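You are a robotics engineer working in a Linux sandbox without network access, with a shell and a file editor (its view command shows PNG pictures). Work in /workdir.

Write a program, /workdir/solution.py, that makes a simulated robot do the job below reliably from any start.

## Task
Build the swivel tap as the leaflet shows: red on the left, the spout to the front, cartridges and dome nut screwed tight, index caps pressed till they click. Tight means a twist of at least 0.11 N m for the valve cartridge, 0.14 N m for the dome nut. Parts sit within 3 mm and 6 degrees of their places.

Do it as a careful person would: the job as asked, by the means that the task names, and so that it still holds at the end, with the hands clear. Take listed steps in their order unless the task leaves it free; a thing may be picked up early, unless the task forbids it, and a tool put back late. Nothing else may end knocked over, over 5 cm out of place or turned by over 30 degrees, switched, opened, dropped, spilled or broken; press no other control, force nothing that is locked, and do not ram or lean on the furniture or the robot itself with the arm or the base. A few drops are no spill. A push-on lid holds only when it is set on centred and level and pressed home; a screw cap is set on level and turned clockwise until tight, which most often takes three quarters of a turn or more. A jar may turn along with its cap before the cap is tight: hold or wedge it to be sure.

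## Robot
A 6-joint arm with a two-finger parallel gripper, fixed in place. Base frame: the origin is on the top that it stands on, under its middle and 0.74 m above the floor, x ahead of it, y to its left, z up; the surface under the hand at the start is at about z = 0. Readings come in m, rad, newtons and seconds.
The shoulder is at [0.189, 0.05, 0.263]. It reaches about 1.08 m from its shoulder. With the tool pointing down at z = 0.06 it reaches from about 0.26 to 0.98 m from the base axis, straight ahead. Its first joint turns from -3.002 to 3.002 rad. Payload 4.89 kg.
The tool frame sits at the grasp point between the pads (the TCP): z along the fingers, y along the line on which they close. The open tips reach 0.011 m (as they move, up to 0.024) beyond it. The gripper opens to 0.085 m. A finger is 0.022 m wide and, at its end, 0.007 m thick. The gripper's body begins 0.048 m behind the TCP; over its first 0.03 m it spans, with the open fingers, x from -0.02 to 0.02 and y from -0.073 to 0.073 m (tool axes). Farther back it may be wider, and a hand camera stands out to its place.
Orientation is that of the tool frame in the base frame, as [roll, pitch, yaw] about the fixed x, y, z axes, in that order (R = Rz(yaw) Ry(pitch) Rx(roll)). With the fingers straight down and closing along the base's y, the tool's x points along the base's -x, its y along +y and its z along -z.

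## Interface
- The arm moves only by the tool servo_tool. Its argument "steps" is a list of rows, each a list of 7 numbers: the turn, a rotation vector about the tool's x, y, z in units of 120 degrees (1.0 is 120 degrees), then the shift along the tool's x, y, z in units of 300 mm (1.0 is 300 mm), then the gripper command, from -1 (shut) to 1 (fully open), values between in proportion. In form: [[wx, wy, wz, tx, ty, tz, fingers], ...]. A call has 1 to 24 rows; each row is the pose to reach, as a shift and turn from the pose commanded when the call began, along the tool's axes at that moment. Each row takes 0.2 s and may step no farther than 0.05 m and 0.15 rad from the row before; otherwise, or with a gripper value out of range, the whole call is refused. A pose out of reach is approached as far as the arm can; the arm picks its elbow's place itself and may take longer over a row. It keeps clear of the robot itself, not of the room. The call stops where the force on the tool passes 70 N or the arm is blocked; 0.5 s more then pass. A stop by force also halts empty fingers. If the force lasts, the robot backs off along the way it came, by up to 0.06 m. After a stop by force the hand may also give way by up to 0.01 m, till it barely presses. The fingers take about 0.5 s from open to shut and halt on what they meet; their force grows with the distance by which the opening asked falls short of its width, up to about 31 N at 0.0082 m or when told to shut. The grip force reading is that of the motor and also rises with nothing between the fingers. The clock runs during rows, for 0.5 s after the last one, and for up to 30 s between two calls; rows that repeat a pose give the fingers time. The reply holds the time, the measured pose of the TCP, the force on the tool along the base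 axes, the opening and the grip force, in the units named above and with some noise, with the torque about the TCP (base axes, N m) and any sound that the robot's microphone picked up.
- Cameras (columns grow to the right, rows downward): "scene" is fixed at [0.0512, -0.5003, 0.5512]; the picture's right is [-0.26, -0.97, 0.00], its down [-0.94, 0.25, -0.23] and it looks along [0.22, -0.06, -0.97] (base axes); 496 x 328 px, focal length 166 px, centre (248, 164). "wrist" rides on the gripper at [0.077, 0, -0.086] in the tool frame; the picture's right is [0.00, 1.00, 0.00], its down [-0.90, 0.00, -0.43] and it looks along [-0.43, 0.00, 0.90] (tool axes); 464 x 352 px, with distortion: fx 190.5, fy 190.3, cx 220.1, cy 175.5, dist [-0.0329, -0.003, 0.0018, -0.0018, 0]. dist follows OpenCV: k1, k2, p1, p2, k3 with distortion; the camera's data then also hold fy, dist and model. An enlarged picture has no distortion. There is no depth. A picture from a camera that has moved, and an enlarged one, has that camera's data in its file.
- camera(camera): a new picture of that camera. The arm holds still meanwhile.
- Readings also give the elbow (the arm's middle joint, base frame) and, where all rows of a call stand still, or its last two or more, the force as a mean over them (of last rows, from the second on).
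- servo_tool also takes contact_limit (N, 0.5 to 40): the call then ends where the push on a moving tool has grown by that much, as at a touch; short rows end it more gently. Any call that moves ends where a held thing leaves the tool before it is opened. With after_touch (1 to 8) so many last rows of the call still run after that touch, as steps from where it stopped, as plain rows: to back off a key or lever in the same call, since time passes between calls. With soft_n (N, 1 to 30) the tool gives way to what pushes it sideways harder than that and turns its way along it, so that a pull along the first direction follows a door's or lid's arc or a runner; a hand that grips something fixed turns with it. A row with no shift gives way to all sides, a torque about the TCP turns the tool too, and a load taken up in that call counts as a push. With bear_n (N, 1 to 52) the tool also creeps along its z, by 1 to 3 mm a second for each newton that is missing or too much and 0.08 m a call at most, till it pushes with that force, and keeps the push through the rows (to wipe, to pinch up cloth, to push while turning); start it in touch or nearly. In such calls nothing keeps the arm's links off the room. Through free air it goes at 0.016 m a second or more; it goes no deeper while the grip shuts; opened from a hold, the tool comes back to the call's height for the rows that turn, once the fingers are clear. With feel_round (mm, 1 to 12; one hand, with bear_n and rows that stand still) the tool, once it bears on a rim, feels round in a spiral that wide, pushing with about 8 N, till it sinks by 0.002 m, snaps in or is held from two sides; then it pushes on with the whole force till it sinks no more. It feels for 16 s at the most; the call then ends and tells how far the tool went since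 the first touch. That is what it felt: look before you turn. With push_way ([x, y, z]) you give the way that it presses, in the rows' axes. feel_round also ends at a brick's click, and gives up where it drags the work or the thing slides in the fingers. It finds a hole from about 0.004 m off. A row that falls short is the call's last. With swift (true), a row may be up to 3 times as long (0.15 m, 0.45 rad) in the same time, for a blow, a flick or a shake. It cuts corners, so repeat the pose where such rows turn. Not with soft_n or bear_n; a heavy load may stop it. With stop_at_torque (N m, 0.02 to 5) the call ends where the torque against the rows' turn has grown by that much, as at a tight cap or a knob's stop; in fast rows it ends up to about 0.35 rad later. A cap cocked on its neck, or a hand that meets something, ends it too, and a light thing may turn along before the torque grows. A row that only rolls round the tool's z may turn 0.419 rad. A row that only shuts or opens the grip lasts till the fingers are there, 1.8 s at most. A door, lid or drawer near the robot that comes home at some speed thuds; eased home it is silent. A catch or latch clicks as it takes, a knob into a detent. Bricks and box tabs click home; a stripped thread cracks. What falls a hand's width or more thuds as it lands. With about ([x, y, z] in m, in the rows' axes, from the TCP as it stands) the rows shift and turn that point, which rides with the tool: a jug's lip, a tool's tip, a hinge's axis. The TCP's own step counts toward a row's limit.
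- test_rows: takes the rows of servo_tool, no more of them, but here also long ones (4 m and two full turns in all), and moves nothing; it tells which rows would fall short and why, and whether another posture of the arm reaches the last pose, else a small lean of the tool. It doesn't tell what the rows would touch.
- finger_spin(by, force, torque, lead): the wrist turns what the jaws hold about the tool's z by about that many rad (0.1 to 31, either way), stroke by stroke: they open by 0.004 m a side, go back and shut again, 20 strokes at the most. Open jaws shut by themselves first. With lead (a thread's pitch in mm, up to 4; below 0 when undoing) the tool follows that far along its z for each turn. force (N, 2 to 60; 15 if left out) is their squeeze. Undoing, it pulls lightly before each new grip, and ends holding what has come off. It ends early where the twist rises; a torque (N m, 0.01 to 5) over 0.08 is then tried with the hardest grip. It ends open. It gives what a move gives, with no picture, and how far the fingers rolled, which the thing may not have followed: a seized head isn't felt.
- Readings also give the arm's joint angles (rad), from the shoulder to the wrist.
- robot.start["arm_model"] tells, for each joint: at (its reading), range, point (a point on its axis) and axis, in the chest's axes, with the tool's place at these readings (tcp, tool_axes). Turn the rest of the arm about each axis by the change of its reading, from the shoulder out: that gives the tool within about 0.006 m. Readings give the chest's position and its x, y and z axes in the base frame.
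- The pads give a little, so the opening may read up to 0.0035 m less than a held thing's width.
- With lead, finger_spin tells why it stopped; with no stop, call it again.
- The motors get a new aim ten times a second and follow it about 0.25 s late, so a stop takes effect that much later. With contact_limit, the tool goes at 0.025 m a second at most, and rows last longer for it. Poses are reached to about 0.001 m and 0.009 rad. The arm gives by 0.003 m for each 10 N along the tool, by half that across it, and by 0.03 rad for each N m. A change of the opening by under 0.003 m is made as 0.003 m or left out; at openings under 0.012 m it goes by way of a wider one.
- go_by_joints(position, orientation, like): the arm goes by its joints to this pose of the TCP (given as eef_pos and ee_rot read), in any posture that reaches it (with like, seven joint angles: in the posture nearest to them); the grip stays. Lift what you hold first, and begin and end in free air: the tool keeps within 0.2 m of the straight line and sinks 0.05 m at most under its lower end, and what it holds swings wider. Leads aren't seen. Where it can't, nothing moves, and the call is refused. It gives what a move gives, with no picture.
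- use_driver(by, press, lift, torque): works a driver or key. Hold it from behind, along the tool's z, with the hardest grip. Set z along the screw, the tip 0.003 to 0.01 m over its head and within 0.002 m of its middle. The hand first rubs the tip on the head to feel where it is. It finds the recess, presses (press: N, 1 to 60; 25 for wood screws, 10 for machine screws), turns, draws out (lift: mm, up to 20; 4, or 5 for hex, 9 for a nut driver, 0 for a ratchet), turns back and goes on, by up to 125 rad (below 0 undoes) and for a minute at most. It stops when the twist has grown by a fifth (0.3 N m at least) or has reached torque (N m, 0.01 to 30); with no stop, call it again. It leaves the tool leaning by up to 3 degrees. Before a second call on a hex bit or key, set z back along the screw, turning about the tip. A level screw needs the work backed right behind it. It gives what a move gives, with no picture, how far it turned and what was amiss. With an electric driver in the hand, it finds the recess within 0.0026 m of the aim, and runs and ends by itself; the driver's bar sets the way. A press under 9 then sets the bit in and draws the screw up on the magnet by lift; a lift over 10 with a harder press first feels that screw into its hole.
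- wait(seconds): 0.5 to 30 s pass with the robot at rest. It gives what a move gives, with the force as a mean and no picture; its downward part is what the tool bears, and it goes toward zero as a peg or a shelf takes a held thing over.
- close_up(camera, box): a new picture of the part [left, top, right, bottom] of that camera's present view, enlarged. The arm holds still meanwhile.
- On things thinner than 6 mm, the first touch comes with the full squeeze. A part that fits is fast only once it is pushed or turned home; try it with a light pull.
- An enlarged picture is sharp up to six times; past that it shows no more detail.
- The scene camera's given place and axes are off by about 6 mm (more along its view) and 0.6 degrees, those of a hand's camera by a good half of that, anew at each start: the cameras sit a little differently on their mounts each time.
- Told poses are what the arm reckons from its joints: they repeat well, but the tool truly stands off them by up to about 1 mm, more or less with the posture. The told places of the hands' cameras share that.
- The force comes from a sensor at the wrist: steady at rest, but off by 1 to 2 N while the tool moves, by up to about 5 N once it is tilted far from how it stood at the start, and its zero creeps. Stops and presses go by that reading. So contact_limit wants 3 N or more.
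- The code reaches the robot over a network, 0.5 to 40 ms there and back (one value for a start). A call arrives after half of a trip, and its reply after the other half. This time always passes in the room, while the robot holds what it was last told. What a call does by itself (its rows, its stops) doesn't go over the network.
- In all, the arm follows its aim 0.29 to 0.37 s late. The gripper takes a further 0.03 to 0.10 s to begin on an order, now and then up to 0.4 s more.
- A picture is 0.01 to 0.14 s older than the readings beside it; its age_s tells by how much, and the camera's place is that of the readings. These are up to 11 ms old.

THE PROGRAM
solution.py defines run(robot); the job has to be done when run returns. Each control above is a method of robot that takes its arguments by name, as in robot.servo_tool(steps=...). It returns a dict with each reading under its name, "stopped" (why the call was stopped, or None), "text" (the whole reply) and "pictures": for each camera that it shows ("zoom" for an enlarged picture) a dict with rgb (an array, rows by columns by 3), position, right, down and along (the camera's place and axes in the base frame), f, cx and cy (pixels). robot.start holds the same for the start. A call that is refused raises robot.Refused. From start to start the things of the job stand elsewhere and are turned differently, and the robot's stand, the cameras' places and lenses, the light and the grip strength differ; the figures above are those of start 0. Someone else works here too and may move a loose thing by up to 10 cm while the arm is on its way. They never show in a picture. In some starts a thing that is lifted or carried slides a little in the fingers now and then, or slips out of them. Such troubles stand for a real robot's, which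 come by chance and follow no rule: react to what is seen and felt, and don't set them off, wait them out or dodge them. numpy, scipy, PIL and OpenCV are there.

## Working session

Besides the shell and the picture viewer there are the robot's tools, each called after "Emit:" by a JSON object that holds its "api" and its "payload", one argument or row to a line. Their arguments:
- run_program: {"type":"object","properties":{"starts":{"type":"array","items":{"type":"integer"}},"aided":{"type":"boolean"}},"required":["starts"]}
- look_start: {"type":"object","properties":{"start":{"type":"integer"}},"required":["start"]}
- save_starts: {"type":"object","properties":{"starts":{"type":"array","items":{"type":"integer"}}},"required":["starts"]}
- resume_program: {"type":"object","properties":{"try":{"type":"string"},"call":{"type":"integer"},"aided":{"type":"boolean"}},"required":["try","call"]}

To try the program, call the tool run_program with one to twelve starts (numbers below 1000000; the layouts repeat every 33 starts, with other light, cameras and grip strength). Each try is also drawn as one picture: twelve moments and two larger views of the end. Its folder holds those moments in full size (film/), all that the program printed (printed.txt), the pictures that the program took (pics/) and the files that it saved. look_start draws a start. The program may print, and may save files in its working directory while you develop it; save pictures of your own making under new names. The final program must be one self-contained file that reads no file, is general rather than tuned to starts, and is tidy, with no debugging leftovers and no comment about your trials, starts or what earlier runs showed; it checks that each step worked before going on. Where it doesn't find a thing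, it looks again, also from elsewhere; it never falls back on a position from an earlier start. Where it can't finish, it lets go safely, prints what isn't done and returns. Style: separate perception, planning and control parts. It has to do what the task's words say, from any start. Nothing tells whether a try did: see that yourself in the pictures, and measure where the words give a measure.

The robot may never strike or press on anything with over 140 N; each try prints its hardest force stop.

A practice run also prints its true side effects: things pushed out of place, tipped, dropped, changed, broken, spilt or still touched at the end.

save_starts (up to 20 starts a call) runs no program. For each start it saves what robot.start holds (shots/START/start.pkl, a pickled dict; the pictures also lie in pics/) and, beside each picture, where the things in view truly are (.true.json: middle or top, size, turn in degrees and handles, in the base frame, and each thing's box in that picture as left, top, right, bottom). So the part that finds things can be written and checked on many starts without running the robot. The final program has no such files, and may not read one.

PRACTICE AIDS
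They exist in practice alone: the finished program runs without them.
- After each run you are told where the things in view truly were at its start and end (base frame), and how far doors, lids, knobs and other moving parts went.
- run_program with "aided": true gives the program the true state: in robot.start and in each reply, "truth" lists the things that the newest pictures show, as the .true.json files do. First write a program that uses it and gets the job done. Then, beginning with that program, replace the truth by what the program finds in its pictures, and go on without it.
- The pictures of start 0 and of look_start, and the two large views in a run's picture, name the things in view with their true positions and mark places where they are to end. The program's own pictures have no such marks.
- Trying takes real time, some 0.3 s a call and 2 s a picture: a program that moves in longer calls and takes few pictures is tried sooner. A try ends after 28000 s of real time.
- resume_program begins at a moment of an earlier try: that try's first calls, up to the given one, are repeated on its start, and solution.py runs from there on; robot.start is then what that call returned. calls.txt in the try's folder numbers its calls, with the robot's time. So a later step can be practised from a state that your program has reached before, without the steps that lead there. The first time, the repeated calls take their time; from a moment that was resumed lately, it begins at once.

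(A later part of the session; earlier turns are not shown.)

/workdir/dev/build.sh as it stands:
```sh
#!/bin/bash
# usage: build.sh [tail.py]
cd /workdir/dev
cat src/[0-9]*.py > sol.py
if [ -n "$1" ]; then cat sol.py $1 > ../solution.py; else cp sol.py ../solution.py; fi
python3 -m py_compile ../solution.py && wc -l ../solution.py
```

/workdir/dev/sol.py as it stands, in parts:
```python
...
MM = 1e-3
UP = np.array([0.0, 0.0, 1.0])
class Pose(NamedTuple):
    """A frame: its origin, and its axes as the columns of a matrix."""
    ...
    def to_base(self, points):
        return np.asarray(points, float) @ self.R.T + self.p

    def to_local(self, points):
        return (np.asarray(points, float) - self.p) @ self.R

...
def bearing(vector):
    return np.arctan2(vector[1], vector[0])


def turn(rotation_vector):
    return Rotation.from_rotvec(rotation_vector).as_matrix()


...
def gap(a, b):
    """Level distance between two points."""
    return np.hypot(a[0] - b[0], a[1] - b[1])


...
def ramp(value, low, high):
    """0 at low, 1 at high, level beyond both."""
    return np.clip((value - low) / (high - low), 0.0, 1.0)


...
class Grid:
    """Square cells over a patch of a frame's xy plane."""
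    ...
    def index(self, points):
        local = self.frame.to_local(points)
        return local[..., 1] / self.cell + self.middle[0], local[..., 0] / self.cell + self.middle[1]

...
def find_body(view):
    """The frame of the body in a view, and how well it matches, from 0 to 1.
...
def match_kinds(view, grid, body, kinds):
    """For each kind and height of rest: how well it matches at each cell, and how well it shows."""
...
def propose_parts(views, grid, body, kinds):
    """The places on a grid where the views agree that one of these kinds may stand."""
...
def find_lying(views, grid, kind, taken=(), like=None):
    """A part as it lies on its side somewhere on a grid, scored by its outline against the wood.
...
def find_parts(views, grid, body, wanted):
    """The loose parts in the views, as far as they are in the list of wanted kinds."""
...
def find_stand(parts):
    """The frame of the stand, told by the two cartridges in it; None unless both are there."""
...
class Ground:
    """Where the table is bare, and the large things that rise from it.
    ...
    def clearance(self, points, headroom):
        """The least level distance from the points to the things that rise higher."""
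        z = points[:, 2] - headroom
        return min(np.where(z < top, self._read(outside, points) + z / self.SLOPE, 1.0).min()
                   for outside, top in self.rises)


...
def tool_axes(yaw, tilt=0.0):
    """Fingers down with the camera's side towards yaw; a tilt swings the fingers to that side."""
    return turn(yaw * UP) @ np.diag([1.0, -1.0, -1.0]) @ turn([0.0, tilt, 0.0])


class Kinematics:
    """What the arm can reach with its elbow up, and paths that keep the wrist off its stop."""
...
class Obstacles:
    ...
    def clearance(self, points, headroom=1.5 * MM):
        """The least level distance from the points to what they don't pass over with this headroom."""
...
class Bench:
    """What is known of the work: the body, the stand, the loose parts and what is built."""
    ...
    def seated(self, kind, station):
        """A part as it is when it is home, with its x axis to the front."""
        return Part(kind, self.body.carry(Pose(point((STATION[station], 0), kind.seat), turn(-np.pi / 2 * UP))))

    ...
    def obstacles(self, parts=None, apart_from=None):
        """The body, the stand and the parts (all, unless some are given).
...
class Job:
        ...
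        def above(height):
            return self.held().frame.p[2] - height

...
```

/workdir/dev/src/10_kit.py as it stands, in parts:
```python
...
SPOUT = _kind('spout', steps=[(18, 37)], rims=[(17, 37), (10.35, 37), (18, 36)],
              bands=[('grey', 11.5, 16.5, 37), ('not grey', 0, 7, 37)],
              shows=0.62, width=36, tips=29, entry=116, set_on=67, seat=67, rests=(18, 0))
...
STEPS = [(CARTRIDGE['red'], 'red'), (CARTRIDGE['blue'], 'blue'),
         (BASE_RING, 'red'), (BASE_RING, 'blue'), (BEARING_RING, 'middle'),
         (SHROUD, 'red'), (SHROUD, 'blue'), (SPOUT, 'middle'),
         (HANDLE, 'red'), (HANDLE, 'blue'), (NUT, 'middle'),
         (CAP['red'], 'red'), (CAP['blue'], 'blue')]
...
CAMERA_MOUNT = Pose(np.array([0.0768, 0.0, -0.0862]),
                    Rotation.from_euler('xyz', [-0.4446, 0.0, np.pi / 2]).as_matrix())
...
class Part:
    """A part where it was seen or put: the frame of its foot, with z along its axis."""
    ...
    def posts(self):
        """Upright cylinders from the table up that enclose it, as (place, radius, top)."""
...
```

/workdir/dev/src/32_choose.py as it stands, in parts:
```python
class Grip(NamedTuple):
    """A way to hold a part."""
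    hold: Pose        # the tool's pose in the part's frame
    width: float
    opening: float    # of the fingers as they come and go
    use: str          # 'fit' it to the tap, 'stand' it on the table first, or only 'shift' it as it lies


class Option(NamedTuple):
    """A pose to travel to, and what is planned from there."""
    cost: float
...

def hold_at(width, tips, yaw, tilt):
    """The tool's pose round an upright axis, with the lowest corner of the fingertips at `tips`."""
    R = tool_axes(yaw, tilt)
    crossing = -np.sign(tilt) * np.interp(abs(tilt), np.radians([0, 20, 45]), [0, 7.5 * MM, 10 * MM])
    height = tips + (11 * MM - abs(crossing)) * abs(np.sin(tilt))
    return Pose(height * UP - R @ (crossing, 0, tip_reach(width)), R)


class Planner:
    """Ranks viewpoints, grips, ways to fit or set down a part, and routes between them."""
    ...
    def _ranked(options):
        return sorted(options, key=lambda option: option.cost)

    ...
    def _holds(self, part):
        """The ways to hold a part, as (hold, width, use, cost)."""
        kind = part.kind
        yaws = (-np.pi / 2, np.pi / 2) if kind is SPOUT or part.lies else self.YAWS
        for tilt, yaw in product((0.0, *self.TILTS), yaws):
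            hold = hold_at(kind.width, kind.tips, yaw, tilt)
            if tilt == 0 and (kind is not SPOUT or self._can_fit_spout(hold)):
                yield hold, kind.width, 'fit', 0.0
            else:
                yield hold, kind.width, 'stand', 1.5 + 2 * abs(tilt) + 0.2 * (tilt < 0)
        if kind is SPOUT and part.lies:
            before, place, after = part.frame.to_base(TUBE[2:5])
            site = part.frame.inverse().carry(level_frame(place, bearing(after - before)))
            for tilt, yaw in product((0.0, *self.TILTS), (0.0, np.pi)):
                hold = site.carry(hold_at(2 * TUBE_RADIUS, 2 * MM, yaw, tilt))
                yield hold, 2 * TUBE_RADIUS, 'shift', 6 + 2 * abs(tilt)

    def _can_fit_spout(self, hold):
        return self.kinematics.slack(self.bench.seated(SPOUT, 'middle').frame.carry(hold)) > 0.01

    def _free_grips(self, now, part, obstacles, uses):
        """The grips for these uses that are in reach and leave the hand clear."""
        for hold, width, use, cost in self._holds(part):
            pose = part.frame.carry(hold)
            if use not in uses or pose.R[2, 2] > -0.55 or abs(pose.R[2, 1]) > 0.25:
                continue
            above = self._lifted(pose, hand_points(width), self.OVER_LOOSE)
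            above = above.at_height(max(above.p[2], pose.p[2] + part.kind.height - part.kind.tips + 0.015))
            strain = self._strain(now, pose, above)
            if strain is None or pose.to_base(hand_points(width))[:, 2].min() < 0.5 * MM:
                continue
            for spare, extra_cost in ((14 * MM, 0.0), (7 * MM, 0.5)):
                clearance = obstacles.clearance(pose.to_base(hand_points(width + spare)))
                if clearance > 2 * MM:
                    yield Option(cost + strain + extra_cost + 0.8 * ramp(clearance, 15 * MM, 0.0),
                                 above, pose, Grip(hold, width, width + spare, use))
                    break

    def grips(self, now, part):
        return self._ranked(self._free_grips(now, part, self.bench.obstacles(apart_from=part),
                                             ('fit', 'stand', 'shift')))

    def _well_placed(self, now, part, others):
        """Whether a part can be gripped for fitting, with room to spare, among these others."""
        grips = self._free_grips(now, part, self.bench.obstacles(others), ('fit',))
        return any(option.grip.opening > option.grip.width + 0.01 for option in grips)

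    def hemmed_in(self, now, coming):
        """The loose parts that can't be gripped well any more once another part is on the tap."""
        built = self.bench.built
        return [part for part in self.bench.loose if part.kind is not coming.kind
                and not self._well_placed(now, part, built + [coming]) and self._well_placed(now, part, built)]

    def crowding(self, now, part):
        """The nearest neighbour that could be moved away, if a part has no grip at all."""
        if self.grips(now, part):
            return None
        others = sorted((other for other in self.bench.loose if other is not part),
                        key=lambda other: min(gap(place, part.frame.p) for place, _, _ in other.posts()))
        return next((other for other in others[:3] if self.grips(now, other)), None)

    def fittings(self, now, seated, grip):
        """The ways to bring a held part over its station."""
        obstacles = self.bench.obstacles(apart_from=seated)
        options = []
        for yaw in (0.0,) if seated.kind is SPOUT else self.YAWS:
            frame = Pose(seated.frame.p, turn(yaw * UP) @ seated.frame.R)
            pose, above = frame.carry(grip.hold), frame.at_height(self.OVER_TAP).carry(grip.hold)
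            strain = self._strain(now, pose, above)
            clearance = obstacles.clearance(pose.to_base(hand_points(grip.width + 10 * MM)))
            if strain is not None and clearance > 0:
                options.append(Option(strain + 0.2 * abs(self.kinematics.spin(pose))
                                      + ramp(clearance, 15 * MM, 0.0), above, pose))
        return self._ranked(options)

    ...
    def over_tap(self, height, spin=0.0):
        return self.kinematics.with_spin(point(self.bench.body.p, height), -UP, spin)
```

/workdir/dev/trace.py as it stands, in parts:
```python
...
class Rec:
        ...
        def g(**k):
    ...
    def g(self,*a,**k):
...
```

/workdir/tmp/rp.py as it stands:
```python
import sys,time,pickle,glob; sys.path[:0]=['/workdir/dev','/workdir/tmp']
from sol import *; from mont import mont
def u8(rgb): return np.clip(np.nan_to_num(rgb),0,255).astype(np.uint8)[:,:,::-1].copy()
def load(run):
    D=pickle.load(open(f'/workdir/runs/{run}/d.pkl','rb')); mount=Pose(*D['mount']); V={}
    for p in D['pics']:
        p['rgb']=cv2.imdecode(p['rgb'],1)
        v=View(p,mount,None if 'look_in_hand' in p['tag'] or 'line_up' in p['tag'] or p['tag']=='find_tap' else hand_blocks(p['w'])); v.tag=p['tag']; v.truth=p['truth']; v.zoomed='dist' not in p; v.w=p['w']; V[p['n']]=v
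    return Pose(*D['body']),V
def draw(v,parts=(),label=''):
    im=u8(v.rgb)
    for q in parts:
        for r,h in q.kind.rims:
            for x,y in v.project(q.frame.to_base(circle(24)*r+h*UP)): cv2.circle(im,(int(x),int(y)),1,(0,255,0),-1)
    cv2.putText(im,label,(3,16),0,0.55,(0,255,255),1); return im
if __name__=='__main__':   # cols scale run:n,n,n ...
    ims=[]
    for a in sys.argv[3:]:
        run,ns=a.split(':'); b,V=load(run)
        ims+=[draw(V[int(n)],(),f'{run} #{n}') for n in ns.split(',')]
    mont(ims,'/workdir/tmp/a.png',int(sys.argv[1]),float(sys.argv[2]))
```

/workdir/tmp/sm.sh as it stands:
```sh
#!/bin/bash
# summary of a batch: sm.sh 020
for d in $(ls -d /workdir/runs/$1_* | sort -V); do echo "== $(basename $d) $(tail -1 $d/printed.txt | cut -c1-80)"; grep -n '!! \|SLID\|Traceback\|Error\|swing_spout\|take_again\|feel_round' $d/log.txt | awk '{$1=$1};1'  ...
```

```bash
cd /workdir/dev/src; python3 - <<'E'
p='32_choose.py'; s=open(p).read()
s=s.replace("""    use: str          # 'fit' it to the tap, 'stand' it on the table first, or only 'shift' it as it lies
""","""    use: str          # 'fit' it to the tap, 'stand' it on the table first, or only 'shift' it as it lies


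USES = ('fit', 'stand', 'shift')
""")
s=s.replace('''def hold_at(width, tips, yaw, tilt):
    """The tool's pose round an upright axis, with the lowest corner of the fingertips at `tips`."""
    R = tool_axes(yaw, tilt)
    crossing = -np.sign(tilt)''','''def hold_at(width, tips, yaw, tilt, aside=0.0):
    """The tool's pose round an upright axis, with the lowest corner of the fingertips at `tips`.

    With `aside`, the axis runs that far from the middle of the pads.
    """
    R = tool_axes(yaw, tilt)
    crossing = aside - np.sign(tilt)''')
s=s.replace("""        if kind is SPOUT and part.lies:
            before,""","""        if kind is not SPOUT and not part.lies and self._crowded(part):
            for aside, yaw in product((5.5 * MM, -5.5 * MM), np.radians(np.arange(0, 360, 5))):
                yield hold_at(kind.width, kind.tips, yaw, 0.0, aside), kind.width, 'stand', 1.2
        if kind is SPOUT and part.lies:
            before,""")
s=s.replace("""    def _can_fit_spout(self, hold):""",'''    def _crowded(self, part):
        """Whether a part stands so close to something that only the edge of the pads may get at it."""
        return self.bench.obstacles(apart_from=part).clearance(part.frame.p[None]) < part.kind.radius + 0.015

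    def _can_fit_spout(self, hold):''')
s=s.replace("""                    yield Option(cost + strain + extra_cost + 0.8 * ramp(clearance, 15 * MM, 0.0),
                                 above, pose, Grip(hold, width, width + spare, use))
                    break
""","""                    sight = np.linspace(part.top, above.to_base(CAMERA_MOUNT.p), 20)
                    cost += 0.8 * ramp(clearance, 15 * MM, 0.0) + 0.4 * (obstacles.clearance(sight) < part.kind.radius)
                    yield Option(cost + strain + extra_cost, above, pose, Grip(hold, width, width + spare, use))
                    break
""")
old=s[s.index("    def grips(self"):s.index("    def fittings(")]
new='''    def grips(self, now, part):
        return self._ranked(self._free_grips(now, part, self.bench.obstacles(apart_from=part), USES))

    def _ease(self, now, part, others):
        """How well a part can be gripped among these others: 3 for fitting it and with room to spare,
        2 with room to spare, 1 barely, 0 not at all."""
        ease = 0
        for option in self._free_grips(now, part, self.bench.obstacles(others), USES):
            roomy = option.grip.opening > option.grip.width + 0.01
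            ease = max(ease, 1 + roomy + (roomy and option.grip.use == 'fit'))
            if ease == 3:
                break
        return ease

    def hemmed_in(self, now, coming):
        """The loose parts that get harder to grip once another part is on the tap."""
        built = self.bench.built
        return [part for part in self.bench.loose if part.kind is not coming.kind
                and gap(part.frame.p, coming.frame.p) < 0.25
                and self._ease(now, part, built + [coming]) < self._ease(now, part, built)]

    def crowding(self, now, part):
        """A neighbour that has to be moved away before a part can be gripped, if there is one."""
        others = sorted((other for other in self.bench.loose if other is not part),
                        key=lambda other: min(gap(place, part.frame.p) for place, _, _ in other.posts()))
        for count in range(4):
            if self._ease(now, part, others[count:] + self.bench.built):
                return next((other for other in others[:count] if self.grips(now, other)), None)
        return None

'''
s=s.replace(old,new)
open(p,'w').write(s)
E
cd ..; ./build.sh trace.py; cd ../tmp; cat > t38.py <<'E'
from rp import *
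import re
KINDS={k.name:k for k,_ in STEPS}
for run,st in (('021_start10',10),('021_start8',8)):
    b,V=load(run); start=pickle.load(open(f'/workdir/shots/{st}/start.pkl','rb'))
    kin=Kinematics(start); B=Bench(b); P=Planner(kin,B)
    L=open(f'/workdir/runs/{run}/log.txt').read().split('\n'); i=next(i for i,l in enumerate(L) if l.startswith('        <'))
    while L[i].startswith('        <'):
        m=re.search(r'<(.*?) \[(.*?)\] lean (\S+) yaw (\S+)',L[i]); i+=1
        B.loose.append(Part(KINDS[m[1]],Pose(np.array(eval(m[2]))*MM,turn(np.radians(float(m[4]))*UP))))
    B.stand=find_stand(B.loose); now=P.over_tap(0.2)
    cap=min((p for p in B.loose if 'cap' in p.kind.name),key=lambda p:abs(b.to_local(p.frame.p)[1]))
    for k,s in STEPS:
        t=time.time(); h=P.hemmed_in(now,B.seated(k,s)); t=time.time()-t; g=P.grips(now,cap)
        print(run,k.name,[p.kind.name for p in h],'%.1fs'%t,len(g),[(round(o.cost,2),o.grip.use,round(o.grip.opening*1e3),(b.to_local(o.target.p)*1e3).round(1).tolist(),round(np.degrees(bearing(b.R.T@o.target.R[:,0])))) for o in g[:2]])
        B.built.append(B.seated(k,s)); q=next(p for p in B.loose if p.kind is k)
        if q is cap: break
        B.loose.remove(q)
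E
python3 t38.py; cd /workdir; cat runs/02[01]_*/log.txt | grep '^        <' | sed 's/^ *<\(.*\) \[.* s \([0-9.]*\)>/\1:\2/' | sed 's/red \|blue //' | sort | awk -F: '{a[$1]=a[$1]" "$2; n[$1]++} END{for(k in a) print k, n[k], substr(a[k],1,50)}'
```

```text
2008 ../solution.py
021_start10 red cartridge [] 1.2s 6 [(np.float64(2.24), 'stand', 33, [105.8, 75.8, 26.1], -90), (np.float64(2.25), 'stand', 33, [105.8, 75.8, 26.1], 90)]
021_start10 blue cartridge [] 1.2s 6 [(np.float64(2.24), 'stand', 33, [105.8, 75.8, 26.1], -90), (np.float64(2.25), 'stand', 33, [105.8, 75.8, 26.1], 90)]
021_start10 base ring [] 1.5s 6 [(np.float64(2.24), 'stand', 33, [105.8, 75.8, 26.1], -90), (np.float64(2.25), 'stand', 33, [105.8, 75.8, 26.1], 90)]
021_start10 base ring [] 1.3s 6 [(np.float64(2.24), 'stand', 33, [105.8, 75.8, 26.1], -90), (np.float64(2.25), 'stand', 33, [105.8, 75.8, 26.1], 90)]
021_start10 bearing ring [] 1.4s 6 [(np.float64(2.24), 'stand', 33, [105.8, 75.8, 26.1], -90), (np.float64(2.25), 'stand', 33, [105.8, 75.8, 26.1], 90)]
021_start10 shroud [] 1.6s 6 [(np.float64(2.24), 'stand', 33, [105.8, 75.8, 26.1], -90), (np.float64(2.25), 'stand', 33, [105.8, 75.8, 26.1], 90)]
021_start10 shroud [] 1.5s 6 [(np.float64(2.24), 'stand', 33, [105.8, 75.8, 26.1], -90), (np.float64(2.25), 'stand', 33, [105.8, 75.8, 26.1], 90)]
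021_start10 spout [] 1.9s 6 [(np.float64(2.24), 'stand', 33, [105.8, 75.8, 26.1], -90), (np.float64(2.25), 'stand', 33, [105.8, 75.8, 26.1], 90)]
021_start10 handle ['red cap'] 3.3s 6 [(np.float64(2.24), 'stand', 33, [105.8, 75.8, 26.1], -90), (np.float64(2.25), 'stand', 33, [105.8, 75.8, 26.1], 90)]
021_start10 handle ['blue cap'] 4.6s 6 [(np.float64(2.24), 'stand', 33, [105.8, 75.8, 26.1], -90), (np.float64(2.25), 'stand', 33, [105.8, 75.8, 26.1], 90)]
021_start10 dome nut [] 4.7s 0 []
021_start10 red cap [] 2.5s 0 []
021_start10 blue cap [] 0.0s 0 []
021_start8 red cartridge [] 1.3s 12 [(np.float64(1.67), 'stand', 33, [52.0, 79.0, 26.1], 90), (np.float64(1.77), 'stand', 33, [51.6, 78.9, 26.1], 95)]
021_start8 blue cartridge [] 1.2s 12 [(np.float64(1.67), 'stand', 33, [52.0, 79.0, 26.1], 90), (np.float64(1.77), 'stand', 33, [51.6, 78.9, 26.1], 95)]
021_start8 base ring [] 1.5s 8 [(np.float64(1.67), 'stand', 33, [52.0, 79.0, 26.1], 90), (np.float64(1.77), 'stand', 33, [51.6, 78.9, 26.1], 95)]
021_start8 base ring [] 1.4s 8 [(np.float64(1.67), 'stand', 33, [52.0, 79.0, 26.1], 90), (np.float64(1.77), 'stand', 33, [51.6, 78.9, 26.1], 95)]
021_start8 bearing ring [] 1.4s 8 [(np.float64(1.67), 'stand', 33, [52.0, 79.0, 26.1], 90), (np.float64(1.77), 'stand', 33, [51.6, 78.9, 26.1], 95)]
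021_start8 shroud [] 1.7s 8 [(np.float64(1.67), 'stand', 33, [52.0, 79.0, 26.1], 90), (np.float64(1.77), 'stand', 33, [51.6, 78.9, 26.1], 95)]
021_start8 shroud [] 1.5s 8 [(np.float64(1.67), 'stand', 33, [52.0, 79.0, 26.1], 90), (np.float64(1.77), 'stand', 33, [51.6, 78.9, 26.1], 95)]
021_start8 spout [] 1.9s 8 [(np.float64(1.67), 'stand', 33, [52.0, 79.0, 26.1], 90), (np.float64(1.77), 'stand', 33, [51.6, 78.9, 26.1], 95)]
021_start8 handle [] 2.2s 8 [(np.float64(1.67), 'stand', 33, [52.0, 79.0, 26.1], 90), (np.float64(1.77), 'stand', 33, [51.6, 78.9, 26.1], 95)]
021_start8 handle ['red cap'] 2.3s 8 [(np.float64(1.67), 'stand', 33, [52.0, 79.0, 26.1], 90), (np.float64(1.77), 'stand', 33, [51.6, 78.9, 26.1], 95)]
021_start8 dome nut ['blue cap'] 3.4s 0 []
021_start8 red cap [] 2.3s 0 []
shroud 54  0.58 0.62 0.63 0.64 0.65 0.66 0.66 0.67 0.69 0.69
dome nut 35  0.55 0.61 0.63 0.66 0.67 0.69 0.69 0.70 0.71 0.71
cap 85  0.41 0.43 0.48 0.49 0.49 0.51 0.51 0.52 0.52 0.52
base ring 39  0.58 0.58 0.60 0.66 0.69 0.69 0.70 0.71 0.71 0.72
cartridge 33  0.35 0.41 0.49 0.52 0.53 0.55 0.55 0.56 0.57 0.59
bearing ring 21  0.50 0.55 0.57 0.65 0.66 0.67 0.68 0.70 0.71 0.72
spout 33  0.61 0.71 0.73 0.75 0.77 0.77 0.80 0.80 0.80 0.81
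handle 68  0.46 0.47 0.50 0.50 0.51 0.52 0.53 0.54 0.54 0.54
```

```bash
cd /workdir; grep -n '^        <spout.* s 0.[67]' runs/02[01]_*/log.txt | cut -c1-150;  grep -n '^        <.*cartridge.* s 0.[34]' runs/02[01]_*/log.txt | cut -c1-150; grep -c 'survey$' runs/02[01]_*/log.txt; python3 - <<'E'
p='/workdir/dev/src/32_choose.py'; s=open(p).read()
old=s[s.index("    def hemmed_in("):s.index("    def crowding(")]
new='''    def hemmed_in(self, now, coming):
        """The loose parts that get harder to grip once another part is on the tap."""
        def suffers(part):
            after = self._ease(now, part, self.bench.built + [coming])
            return after < 3 and after < self._ease(now, part, self.bench.built)

        return [part for part in self.bench.loose
                if part.kind is not coming.kind and gap(part.frame.p, coming.frame.p) < 0.25 and suffers(part)]

'''
open(p,'w').write(s.replace(old,new))
E
dev/build.sh trace.py
```

```text
runs/020_start10/log.txt:322:        <spout [412.3, -788.8, 18.0] lean 0.0 yaw -165.5 s 0.77>
runs/020_start13/log.txt:33:        <spout [199.4, -97.5, 0.0] lean 0.0 yaw -103.0 s 0.77>
runs/020_start19/log.txt:34:        <spout [887.7, -15.0, 2.7] lean 8.5 yaw 8.5 s 0.71>
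runs/020_start19/log.txt:161:        <spout [887.9, -14.5, 2.7] lean 8.5 yaw 7.5 s 0.75>
runs/020_start3/log.txt:368:        <spout [874.9, -105.3, 2.7] lean 8.5 yaw -89.0 s 0.61>
runs/021_start14/log.txt:27:        <spout [151.7, -314.9, 0.0] lean 0.0 yaw -90.5 s 0.73>
runs/020_start0/log.txt:45:        <blue cartridge [46.7, -523.1, 6.0] lean 0.0 yaw 0.0 s 0.41>
runs/020_start3/log.txt:39:        <red cartridge [934.5, 7.1, 6.0] lean 0.0 yaw 0.0 s 0.49>
runs/021_start7/log.txt:145:        <blue cartridge [451.3, -293.2, 0.0] lean 0.0 yaw 0.0 s 0.35>
runs/020_start0/log.txt:1
runs/020_start10/log.txt:6
runs/020_start13/log.txt:1
runs/020_start16/log.txt:1
runs/020_start19/log.txt:2
runs/020_start2/log.txt:1
runs/020_start3/log.txt:2
runs/020_start8/log.txt:6
runs/021_start10/log.txt:7
runs/021_start12/log.txt:1
runs/021_start14/log.txt:2
runs/021_start15/log.txt:2
runs/021_start17/log.txt:2
runs/021_start18/log.txt:1
runs/021_start7/log.txt:3
runs/021_start8/log.txt:7
2010 ../solution.py
```

Emit:
{"api": "run_program", "payload": {
  "starts": [8,10],
  "aided": true
}}

```text
start 8: the program ran to its end; ended at 1290 s after 666 calls; force stops 0; side effects: none; picture: runs/022_start8/film.png
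truly, at the start (base frame, m): base ring middle [0.97, -0.119, 0.005], turned -158.0 degrees; valve shroud middle [0.346, -0.001, 0.015], turned -112.0 degrees; fluted handle middle [0.583, 0.13, 0.012], turned 39.0 degrees; base ring middle [0.453, -0.169, 0.005], turned -151.0 degrees; valve shroud middle [0.45, 0.089, 0.015], turned 66.0 degrees; fluted handle middle [0.235, -0.136, 0.012], turned -158.0 degrees; bearing ring middle [0.55, 0.054, 0.005], turned -146.0 degrees; swivel spout middle [0.973, -0.037, 0.015], turned 39.0 degrees; valve cartridge middle [0.881, 0.043, 0.041], turned 2.0 degrees; index cap middle [0.603, -0.008, 0.006], turned 1.0 degrees; valve cartridge middle [0.826, 0.041, 0.041], turned 2.0 degrees; index cap middle [0.528, -0.006, 0.006], turned 19.0 degrees; dome nut middle [0.778, -0.096, 0.01], turned 53.0 degrees
truly, at the end (base frame, m): base ring middle [0.626, -0.082, 0.063], turned -39.0 degrees; valve shroud middle [0.626, -0.082, 0.083], turned 163.0 degrees; fluted handle middle [0.474, -0.082, 0.111], turned 144.0 degrees; base ring middle [0.474, -0.082, 0.063], turned 89.0 degrees; valve shroud middle [0.475, -0.082, 0.083], turned -36.0 degrees; fluted handle middle [0.626, -0.082, 0.111], turned -128.0 degrees; swivel spout middle [0.549, -0.144, 0.096], turned -1.0 degrees; index cap middle [0.474, -0.082, 0.13], turned -14.0 degrees; index cap middle [0.626, -0.082, 0.13], turned 19.0 degrees; dome nut middle [0.55, -0.082, 0.115], turned 119.0 degrees; leaflet middle [0.58, 0.294, 0.133], turned 0.0 degrees
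shroud: a free move ended early: stopped in row 6: the held thing left the tool; the commanded pose is now the measured one.
shroud: a free move ended early: stopped in row 10: the held thing left the tool; the commanded pose is now the measured one.
calls 666 t 1290.0 cpu 112

start 10: the program ran to its end; ended at 1243 s after 765 calls; force stops 0; side effects: none; picture: runs/022_start10/film.png
truly, at the start (base frame, m): base ring middle [0.293, -0.952, 0.005], turned -110.0 degrees; valve shroud middle [0.016, -0.353, 0.015], turned -139.0 degrees; fluted handle middle [0.275, -0.273, 0.012], turned 15.0 degrees; base ring middle [0.406, -0.508, 0.005], turned -98.0 degrees; valve shroud middle [0.094, -0.525, 0.015], turned -122.0 degrees; fluted handle middle [0.196, -0.147, 0.012], turned 169.0 degrees; bearing ring middle [0.397, -0.353, 0.005], turned 74.0 degrees; swivel spout middle [0.353, -0.805, 0.048], turned -75.0 degrees; valve cartridge middle [0.421, -0.709, 0.041], turned -96.0 degrees; valve cartridge middle [0.426, -0.654, 0.041], turned -96.0 degrees; dome nut middle [0.254, -0.621, 0.01], turned -46.0 degrees
truly, at the end (base frame, m): base ring middle [0.218, -0.527, 0.063], turned 165.0 degrees; valve shroud middle [0.217, -0.526, 0.083], turned -153.0 degrees; fluted handle middle [0.218, -0.374, 0.111], turned 15.0 degrees; base ring middle [0.218, -0.374, 0.063], turned -112.0 degrees; valve shroud middle [0.218, -0.375, 0.083], turned -45.0 degrees; fluted handle middle [0.218, -0.526, 0.111], turned 139.0 degrees; swivel spout middle [0.156, -0.45, 0.096], turned -90.0 degrees; index cap middle [0.218, -0.374, 0.13], turned 33.0 degrees; index cap middle [0.218, -0.526, 0.13], turned -63.0 degrees; dome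 nut middle [0.218, -0.45, 0.115], turned -23.0 degrees; leaflet middle [0.597, -0.45, 0.133], turned -90.0 degrees
base ring: a free move ended early: stopped in row 6: the held thing left the tool; the commanded pose is now the measured one.
shroud: the fingers did not close on the shroud as they should.
calls 765 t 1243.1 cpu 96
```

```bash
cd /workdir; grep -h -B3 'left the tool' runs/02[012]_*/log.txt | grep '^      #' | grep -B1 'left the tool' | cut -c1-150; tmp/sm.sh 022
```

```text
      #120 336s servo_ 1  [811.9, -297.6, 22.8] F [0.0, -0.1, 0.0] w 47.5 33.0 
      #121 338s servo_ 5 {'contact_limit': 15} [811.8, -297.6, 50.0] F [-0.1, 0.0, -0.5] w 0.0 24.0 stopped in row 4: the held thing left the tool; th
--
      #266 560s servo_ 1  [876.4, -113.9, 55.6] F [0.0, 0.6, -0.1] w 36.0 30.3 
      #267 561s servo_ 5 {'contact_limit': 15} [876.6, -114.4, 77.0] F [-0.2, 0.8, -0.7] w 0.0 23.5 stopped in row 3: the held thing left the tool; th
--
      #328 703s servo_ 4 {'contact_limit': 6} [871.3, -160.9, 32.3] F [-1.4, -2.1, 0.8] w 50.0 0.1 
      #329 704s servo_ 1  [871.6, -160.6, 32.6] F [-1.0, -2.8, 1.2] w 8.1 32.3 stopped in row 1: the held thing left the tool; the commanded pose is n
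--
      #356 770s servo_ 4 {'contact_limit': 6} [884.0, -151.9, 32.6] F [-0.7, -2.5, 1.0] w 50.3 0.0 
      #357 771s servo_ 1  [884.2, -151.8, 32.7] F [-0.9, -2.0, 1.1] w 0.0 26.0 stopped in row 1: the held thing left the tool; the commanded pose is n
--
      #243 496s servo_ 1  [94.5, -524.8, 34.4] F [-0.1, -0.2, 0.7] w 40.7 32.1 
      #244 498s servo_ 5 {'contact_limit': 15} [94.4, -524.5, 63.9] F [0.2, -0.2, -0.2] w 0.0 25.9 stopped in row 4: the held thing left the tool; the
--
      #224 502s servo_ 6  [824.7, -28.4, 117.2] F [1.2, 1.8, -0.3] w 38.0 43.8 
      #226 504s servo_ 13  [821.9, -30.2, 169.9] F [1.1, 1.4, 0.0] w 0.0 32.8 heard: thud stopped in row 5: the held thing left the tool; the commande
--
      #365 729s servo_ 5 {'contact_limit': 15} [235.6, -135.3, 68.0] F [0.7, -0.5, -1.0] w 45.9 33.1 
      #366 730s servo_ 6  [234.8, -135.7, 110.2] F [-0.1, 0.0, -0.3] w 0.0 26.7 stopped in row 4: the held thing left the tool; the commanded pose is 
--
      #823 1589s servo_ 5 {'contact_limit': 15} [475.0, 93.0, 66.2] F [-0.3, -0.7, -1.0] w 18.9 32.6 
      #824 1590s servo_ 6  [474.9, 92.8, 103.5] F [-0.4, -1.2, -0.8] w 0.0 26.7 stopped in row 4: the held thing left the tool; the commanded pose is 
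      #878 1669s servo_ 7  [474.9, 92.7, 120.5] F [0.2, -0.3, -0.8] w 18.5 32.5 
      #879 1673s servo_ 10 {'contact_limit': 5} [475.1, 92.7, 45.6] F [-0.2, -0.8, 0.1] w 0.0 23.7 stopped in row 10: the held thing left the tool; th
--
      #183 419s servo_ 5 {'contact_limit': 15} [194.5, -800.8, 63.0] F [-0.1, -0.5, -0.6] w 46.7 32.4 
      #184 420s servo_ 6  [194.2, -801.5, 116.1] F [-0.1, -0.1, 0.3] w 0.0 25.2 stopped in row 6: the held thing left the tool; the commanded pose is 
--
      #226 502s servo_ 5  [449.6, 89.2, 117.6] F [-0.2, -0.5, -0.9] w 41.1 32.2 
      #228 503s servo_ 11  [454.2, 55.4, 172.9] F [-0.5, -0.7, -0.2] w 0.0 23.5 heard: thud stopped in row 6: the held thing left the tool; the comman
--
      #333 600s servo_ 5  [339.0, -3.2, 118.8] F [0.4, -0.3, -1.2] w 41.1 32.8 
      #335 603s servo_ 10  [425.4, 68.2, 130.9] F [0.6, 0.0, -0.6] w 0.0 25.8 stopped in row 10: the held thing left the tool; the commanded pose is n
== 022_start8 calls 666 t 1290.0 cpu 112
285: !! go a free move ended early: stopped in row 6: the held thing left the tool; the commanded pose is now the measured one
416: !! go a free move ended early: stopped in row 10: the held thing left the tool; the commanded pose is now the measured one
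== 022_start10 calls 765 t 1243.1 cpu 96
130: #120 232s servo_ 3 {'bear_n': 10, 'feel_round': 4} [217.7, -524.3, 107.0] F [1.2, -0.3, 0.6] w 22.1 31.8 the tool went since the first touch: [-0
219: !! pick a free move ended early: stopped in row 6: the held thing left the tool; the commanded pose is now the measured one
304: held #243 bearing ring  lean 0.8 s 0.80> moved [-0.1, 0.2, -0.7] SLID
311: held #250 bearing ring  lean 0.9 s 0.81> moved [-0.4, -0.0, 0.5] SLID
334: !! grasp the fingers did not close on the shroud as they should
726: held #599 handle  lean 0.1 s 0.80> moved [0.6, 0.3, -0.3] SLID
815: held #669 handle  lean 0.2 s 0.81> moved [0.1, 0.2, -0.3] SLID
```

Emit:
{"api": "run_program", "payload": {
  "starts": [33,34,35,36,37,38,39,40,42,44,46,49],
  "aided": true
}}

```text
start 33: the program did not end by itself; ended at 47 s after 55 calls; force stops 0; side effects: none; picture: runs/023_start33/film.png
truly, at the start (base frame, m): base ring middle [0.237, -0.647, 0.005], turned 29.0 degrees; valve shroud middle [0.479, -0.86, 0.015], turned -99.0 degrees; fluted handle middle [0.459, -0.671, 0.012], turned -44.0 degrees; base ring middle [0.389, -0.449, 0.005], turned 71.0 degrees; valve shroud middle [0.139, -0.383, 0.015], turned 55.0 degrees; fluted handle middle [0.329, -0.754, 0.012], turned -54.0 degrees; bearing ring middle [0.492, -0.775, 0.005], turned 110.0 degrees; swivel spout middle [-0.006, -0.365, 0.048], turned 149.0 degrees; valve cartridge middle [0.012, -0.481, 0.041], turned 129.0 degrees; index cap middle [0.205, -0.591, 0.006], turned 172.0 degrees; valve cartridge middle [0.046, -0.524, 0.041], turned 129.0 degrees; index cap middle [0.166, -0.617, 0.006], turned 118.0 degrees; dome nut middle [0.136, -0.289,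 0.01], turned -78.0 degrees
truly, at the end (base frame, m): base ring middle [0.237, -0.647, 0.005], turned 29.0 degrees; valve shroud middle [0.479, -0.86, 0.015], turned -99.0 degrees; fluted handle middle [0.459, -0.671, 0.012], turned -44.0 degrees; base ring middle [0.389, -0.449, 0.005], turned 71.0 degrees; valve shroud middle [0.139, -0.383, 0.015], turned 55.0 degrees; fluted handle middle [0.329, -0.754, 0.012], turned -54.0 degrees; bearing ring middle [0.492, -0.775, 0.005], turned 110.0 degrees; swivel spout middle [-0.006, -0.365, 0.048], turned 149.0 degrees; valve cartridge middle [0.012, -0.481, 0.041], turned 129.0 degrees; valve cartridge middle [0.046, -0.524, 0.041], turned 129.0 degrees; dome nut middle [0.136, -0.289, 0.01], turned -78.0 degrees; peg stand middle [0.0, -0.465, 0.027], turned 129.0 degrees

start 34: the simulator could not run this start; take another

start 35: the program ran to its end; ended at 1130 s after 480 calls; force stops 0; side effects: none; picture: runs/023_start35/film.png
truly, at the start (base frame, m): base ring middle [0.805, -0.089, 0.005], turned -31.0 degrees; valve shroud middle [0.473, -0.027, 0.015], turned -41.0 degrees; fluted handle middle [0.54, -0.239, 0.012], turned 10.0 degrees; base ring middle [0.564, 0.08, 0.005], turned -180.0 degrees; valve shroud middle [0.6, -0.019, 0.015], turned -146.0 degrees; fluted handle middle [0.322, -0.029, 0.012], turned -15.0 degrees; bearing ring middle [0.349, -0.177, 0.004], turned -84.0 degrees; swivel spout middle [0.944, -0.021, 0.047], turned 5.0 degrees; valve cartridge middle [0.862, 0.062, 0.041], turned -16.0 degrees; index cap middle [0.658, 0.023, 0.006], turned -6.0 degrees; valve cartridge middle [0.809, 0.077, 0.041], turned -16.0 degrees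; index cap middle [0.695, -0.057, 0.006], turned -73.0 degrees; dome nut middle [0.885, -0.19, 0.01], turned -144.0 degrees
truly, at the end (base frame, m): base ring middle [0.675, -0.132, 0.063], turned -45.0 degrees; valve shroud middle [0.676, -0.132, 0.083], turned -13.0 degrees; fluted handle middle [0.524, -0.132, 0.111], turned 41.0 degrees; base ring middle [0.523, -0.132, 0.063], turned 165.0 degrees; valve shroud middle [0.524, -0.132, 0.083], turned -131.0 degrees; fluted handle middle [0.675, -0.132, 0.111], turned -29.0 degrees; swivel spout middle [0.6, -0.194, 0.096], turned 0.0 degrees; index cap middle [0.523, -0.132, 0.13], turned -21.0 degrees; index cap middle [0.675, -0.132, 0.13], turned -88.0 degrees; dome nut middle [0.599, -0.132, 0.114], turned -142.0 degrees
calls 480 t 1129.8 cpu 97

start 36: the simulator could not run this start; take another

start 37: the simulator could not run this start; take another

start 38: the simulator could not run this start; take another

start 39: the simulator could not run this start; take another

start 40: the program ran to its end; ended at 1148 s after 442 calls; force stops 0; side effects: none; picture: runs/023_start40/film.png
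truly, at the start (base frame, m): base ring middle [0.608, -0.051, 0.005], turned -52.0 degrees; valve shroud middle [0.482, -0.374, 0.015], turned -101.0 degrees; fluted handle middle [0.682, 0.032, 0.012], turned 69.0 degrees; base ring middle [0.728, -0.298, 0.005], turned -115.0 degrees; valve shroud middle [0.45, 0.04, 0.015], turned -27.0 degrees; fluted handle middle [0.915, -0.234, 0.012], turned -62.0 degrees; bearing ring middle [0.824, -0.028, 0.005], turned 88.0 degrees; swivel spout middle [0.196, -0.265, 0.048], turned -164.0 degrees; valve cartridge middle [0.293, -0.331, 0.041], turned 175.0 degrees; index cap middle [0.569, -0.301, 0.006], turned -117.0 degrees; valve cartridge middle [0.348, -0.335, 0.041], turned 175.0 degrees; index cap middle [0.602, -0.252, 0.006], turned -141.0 degrees; dome nut middle [0.388, -0.149, 0.01], turned -111.0 degrees
truly, at the end (base frame, m): base ring middle [0.677, -0.168, 0.063], turned -39.0 degrees; valve shroud middle [0.525, -0.168, 0.083], turned -72.0 degrees; fluted handle middle [0.676, -0.168, 0.111], turned 160.0 degrees; base ring middle [0.525, -0.168, 0.063], turned 139.0 degrees; valve shroud middle [0.677, -0.168, 0.083], turned -43.0 degrees; fluted handle middle [0.524, -0.168, 0.111], turned -63.0 degrees; bearing ring middle [0.6, -0.168, 0.063], turned 58.0 degrees; swivel spout middle [0.601, -0.106, 0.096], turned 179.0 degrees; index cap middle [0.676, -0.168, 0.13], turned -117.0 degrees; index cap middle [0.524, -0.168, 0.13], turned 98.0 degrees; dome nut middle [0.6, -0.168, 0.115], turned -95.0 degrees; leaflet middle [0.468, -0.522, 0.133], turned -178.0 degrees
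base ring: the fingers did not close on the base ring as they should.
calls 442 t 1147.7 cpu 105

start 42: the program ran to its end; ended at 1010 s after 396 calls; force stops 0; side effects: none; picture: runs/023_start42/film.png
truly, at the start (base frame, m): base ring middle [0.379, 0.052, 0.005], turned -89.0 degrees; valve shroud middle [0.719, -0.254, 0.015], turned 105.0 degrees; fluted handle middle [0.909, -0.139, 0.012], turned 105.0 degrees; base ring middle [0.721, 0.05, 0.005], turned 51.0 degrees; valve shroud middle [0.608, -0.165, 0.015], turned -65.0 degrees; fluted handle middle [0.565, -0.272, 0.012], turned 170.0 degrees; bearing ring middle [0.646, -0.262, 0.005], turned 33.0 degrees; swivel spout middle [0.23, -0.192, 0.048], turned -157.0 degrees; valve cartridge middle [0.334, -0.244, 0.041], turned -177.0 degrees; index cap middle [0.514, -0.185, 0.006], turned 56.0 degrees; valve cartridge middle [0.389, -0.242, 0.041], turned -177.0 degrees; index cap middle [0.496, -0.234, 0.006], turned 152.0 degrees; dome nut middle [0.38, -0.048, 0.01], turned 166.0 degrees; peg stand middle [0.314, -0.245, 0.027], turned -177.0 degrees; leaflet middle [0.614, -0.431, 0.133], turned -178.0 degrees
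truly, at the end (base frame, m): base ring middle [0.677, -0.068, 0.063], turned -89.0 degrees; valve shroud middle [0.676, -0.068, 0.083], turned 119.0 degrees; fluted handle middle [0.676, -0.067, 0.111], turned -120.0 degrees; base ring middle [0.524, -0.067, 0.063], turned 66.0 degrees; valve shroud middle [0.525, -0.068, 0.083], turned -168.0 degrees; fluted handle middle [0.525, -0.068, 0.111], turned -175.0 degrees; bearing ring middle [0.601, -0.068, 0.063], turned 62.0 degrees; swivel spout middle [0.6, -0.006, 0.096], turned -180.0 degrees; index cap middle [0.676, -0.068, 0.13], turned 100.0 degrees; index cap middle [0.524, -0.068, 0.13], turned 167.0 degrees; dome nut middle [0.6, -0.068, 0.114], turned -163.0 degrees; leaflet middle [0.614, -0.431, 0.133], turned -178.0 degrees
calls 396 t 1010.3 cpu 86

start 44: the simulator could not run this start; take another

start 46: the simulator could not run this start; take another

start 49: the program ran to its end; ended at 1177 s after 480 calls; force stops 0; side effects: none; picture: runs/023_start49/film.png
truly, at the start (base frame, m): base ring middle [0.401, -0.175, 0.005], turned -47.0 degrees; valve shroud middle [0.695, -0.121, 0.015], turned -149.0 degrees; fluted handle middle [0.884, -0.347, 0.012], turned 158.0 degrees; base ring middle [0.73, -0.374, 0.005], turned -55.0 degrees; valve shroud middle [0.533, -0.398, 0.015], turned -99.0 degrees; fluted handle middle [0.6, -0.111, 0.012], turned 11.0 degrees; bearing ring middle [0.796, -0.124, 0.005], turned 56.0 degrees; swivel spout middle [0.199, -0.253, 0.048], turned 166.0 degrees; valve cartridge middle [0.251, -0.358, 0.041], turned 146.0 degrees; index cap middle [0.649, -0.35, 0.006], turned 66.0 degrees; valve cartridge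 middle [0.296, -0.389, 0.041], turned 146.0 degrees; index cap middle [0.482, -0.343, 0.006], turned 106.0 degrees; dome nut middle [0.433, -0.3, 0.01], turned -162.0 degrees; peg stand middle [0.234, -0.346, 0.027], turned 146.0 degrees
truly, at the end (base frame, m): base ring middle [0.524, -0.218, 0.063], turned -47.0 degrees; valve shroud middle [0.525, -0.218, 0.083], turned 178.0 degrees; fluted handle middle [0.524, -0.218, 0.111], turned 143.0 degrees; base ring middle [0.676, -0.218, 0.063], turned -42.0 degrees; valve shroud middle [0.676, -0.218, 0.083], turned -84.0 degrees; fluted handle middle [0.676, -0.218, 0.111], turned 135.0 degrees; bearing ring middle [0.601, -0.218, 0.063], turned 56.0 degrees; swivel spout middle [0.6, -0.156, 0.096], turned -180.0 degrees; index cap middle [0.676, -0.218, 0.13], turned 95.0 degrees; index cap middle [0.524, -0.218, 0.13], turned 110.0 degrees; dome nut middle [0.6, -0.218, 0.114], turned -86.0 degrees; leaflet middle [0.535, -0.599, 0.133], turned 178.0 degrees
shroud: a guarded move ended early: stopped in row 4: the held thing left the tool; the commanded pose is now the measured one.
shroud: the fingers did not close on the shroud as they should.
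calls 480 t 1177.1 cpu 119
```

```bash
cd /workdir; ls -d runs/023*; ls -la runs/023_start33 | head -20; cat runs/023_start33/printed.txt | tail -5; tail -5 runs/023_start33/log.txt | cut -c1-160; tail -3 runs/023_start33/calls.txt | cut -c1-200; for s in 34 36 44; do ls runs/023_start$s 2>&1 | head; tail -3 runs/023_start$s/log.txt 2>/dev/null | cut -c1-160; done; free -m; df -h /workdir /tmp; cat /sys/fs/cgroup/memory.events /sys/fs/cgroup/memory.peak /sys/fs/cgroup/memory.max 2>&1; dmesg 2>&1 | tail -5; du -sh runs
```

```text
runs/023_start33
runs/023_start34
runs/023_start35
runs/023_start36
runs/023_start37
runs/023_start38
runs/023_start39
runs/023_start40
runs/023_start42
runs/023_start44
runs/023_start46
runs/023_start49
total 1428
drwxr-xr-x  4 agent agent    4096 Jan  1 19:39 .
drwxr-xr-x 72 agent agent    4096 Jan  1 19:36 ..
-rw-r--r--  1 agent agent    1057 Jan  1  1970 calls.txt
drwxr-xr-x  2 agent agent    4096 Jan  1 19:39 film
-rw-r--r--  1 agent agent 1336126 Jan  1  1970 film.png
-rw-r--r--  1 agent agent    2367 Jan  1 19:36 log.txt
drwxr-xr-x  2 agent agent    4096 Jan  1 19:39 pics
-rw-r--r--  1 agent agent       0 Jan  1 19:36 printed.txt
-rw-r--r--  1 agent agent   96092 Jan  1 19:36 solution.py
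      #47 refused row 17, 18, 19, 20, 21, 22, 23, 24 (row 17: the arm would meet the robot's body; short by 0.018 m and 0.0 rad;
      #49 45s servo_ 24  [-1.6, -471.3, 323.3] F [0.5, -0.5, 0.5] w 85.1 0.1 
    go #49  -> <opt 0.16 [-1.5, -471.1, 324.0] > 0.1s
      #53 47s servo_ 9  [110.8, -356.8, 307.7] F [-0.3, -0.4, 0.5] w 85.1 0.1 
    go #53  -> <opt 0.42 [110.7, -356.8, 307.9] > 0.0s
53 47.4 s servo_tool
54 47.4 s close_up
55 47.5 s camera
log.txt
pics
printed.txt
solution.py
    go #43  -> <opt 0.15 [332.1, -283.5, 324.0] > 0.0s
      #47 49s servo_ 10  [383.7, -92.1, 308.0] F [-0.8, 0.0, 0.5] w 85.2 0.1 
    go #47  -> <opt 0.43 [384.4, -92.4, 307.9] > 0.0s
log.txt
pics
printed.txt
solution.py
    go #43  -> <opt 0.13 [866.2, -75.7, 324.0] > 0.0s
      #47 51s servo_ 10  [844.1, -272.0, 323.9] F [1.1, -0.3, -0.7] w 85.1 0.1 
    go #47  -> <opt 0.09 [843.0, -272.1, 324.0] > 0.0s
log.txt
pics
printed.txt
solution.py
    go #43  -> <opt 0.15 [332.1, -333.6, 324.0] > 0.0s
      #47 47s servo_ 9  [359.3, -161.4, 307.8] F [-0.5, -0.2, -0.6] w 85.1 0.0 
    go #47  -> <opt 0.43 [359.9, -161.4, 307.9] > 0.0s
               total        used        free      shared  buff/cache   available
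Mem:            3984         338        3637          13         229        3646
Swap:              0           0           0
Filesystem      Size  Used Avail Use% Mounted on
/dev/vda        252G  3.3G   78G   4% /
/dev/vda        252G  3.3G   78G   4% /
cat: /sys/fs/cgroup/memory.events: No such file or directory
cat: /sys/fs/cgroup/memory.peak: No such file or directory
cat: /sys/fs/cgroup/memory.max: No such file or directory
bash: line 261: dmesg: command not found
1.9G	runs
```

```bash
cd /workdir/tmp; cat > t39.py <<'E'
from rp import *
import tracemalloc,resource
print('rss after import',resource.getrusage(0).ru_maxrss//1024)
b,V=load('022_start8'); vs=[V[n] for n in V if n<70 and V[n].tag=='survey' and V[n].zoomed][:6]; ws=[V[n] for n in V if n<70 and V[n].tag=='survey' and not V[n].zoomed]
print(len(vs),vs[0].rgb.shape)
tracemalloc.start()
def m(name,f):
    tracemalloc.reset_peak(); a=tracemalloc.get_traced_memory()[0]; t=time.time(); o=f(); print(name,'peak MB',(tracemalloc.get_traced_memory()[1]-a)>>20,'t %.1f'%(time.time()-t)); return o
m('body',lambda:find_body(ws[0]))
m('ground',lambda:Ground(ws,b))
g=m('grid',lambda:Grid(b,(0.62,0.33),1.5*MM))
K=[k for k,_ in STEPS]
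m('match',lambda:match_kinds(vs[0],g,b,list(dict.fromkeys(K))))
P=m('propose',lambda:propose_parts(vs,g,b,list(dict.fromkeys(K)))); print(len(P))
F=m('parts',lambda:find_parts(vs,g,b,K))
m('lying',lambda:find_lying(vs,g,SPOUT,F[:-1]))
for p in F: print(p.kind.name,(p.frame.p*1e3).round(1),round(p.score,2))
E
python3 t39.py
```

```text
rss after import 91
6 (354, 464, 3)
body peak MB 46 t 0.2
ground peak MB 10 t 0.1
grid peak MB 36 t 0.0
match peak MB 295 t 3.1
propose peak MB 373 t 18.4
68
parts peak MB 373 t 33.7
lying peak MB 62 t 7.2
shroud [449.4  89.    0. ] 0.92
base ring [ 969.6 -119.7    0. ] 0.88
dome nut [777.8 -96.1   0. ] 0.85
bearing ring [549.5  54.    0. ] 0.72
blue cartridge [825.6  40.5   6. ] 0.68
shroud [345.1  -0.5   0. ] 0.67
handle [582.2 130.1   0. ] 0.66
handle [ 234.  -135.8    0. ] 0.61
base ring [ 452.4 -169.4    0. ] 0.58
red cartridge [880.5  41.8   6. ] 0.57
blue cap [528.3  -5.3   0. ] 0.56
red cap [601.8  -8.3   0. ] 0.54
spout [1032.6   -2.3   18. ] 0.81
```

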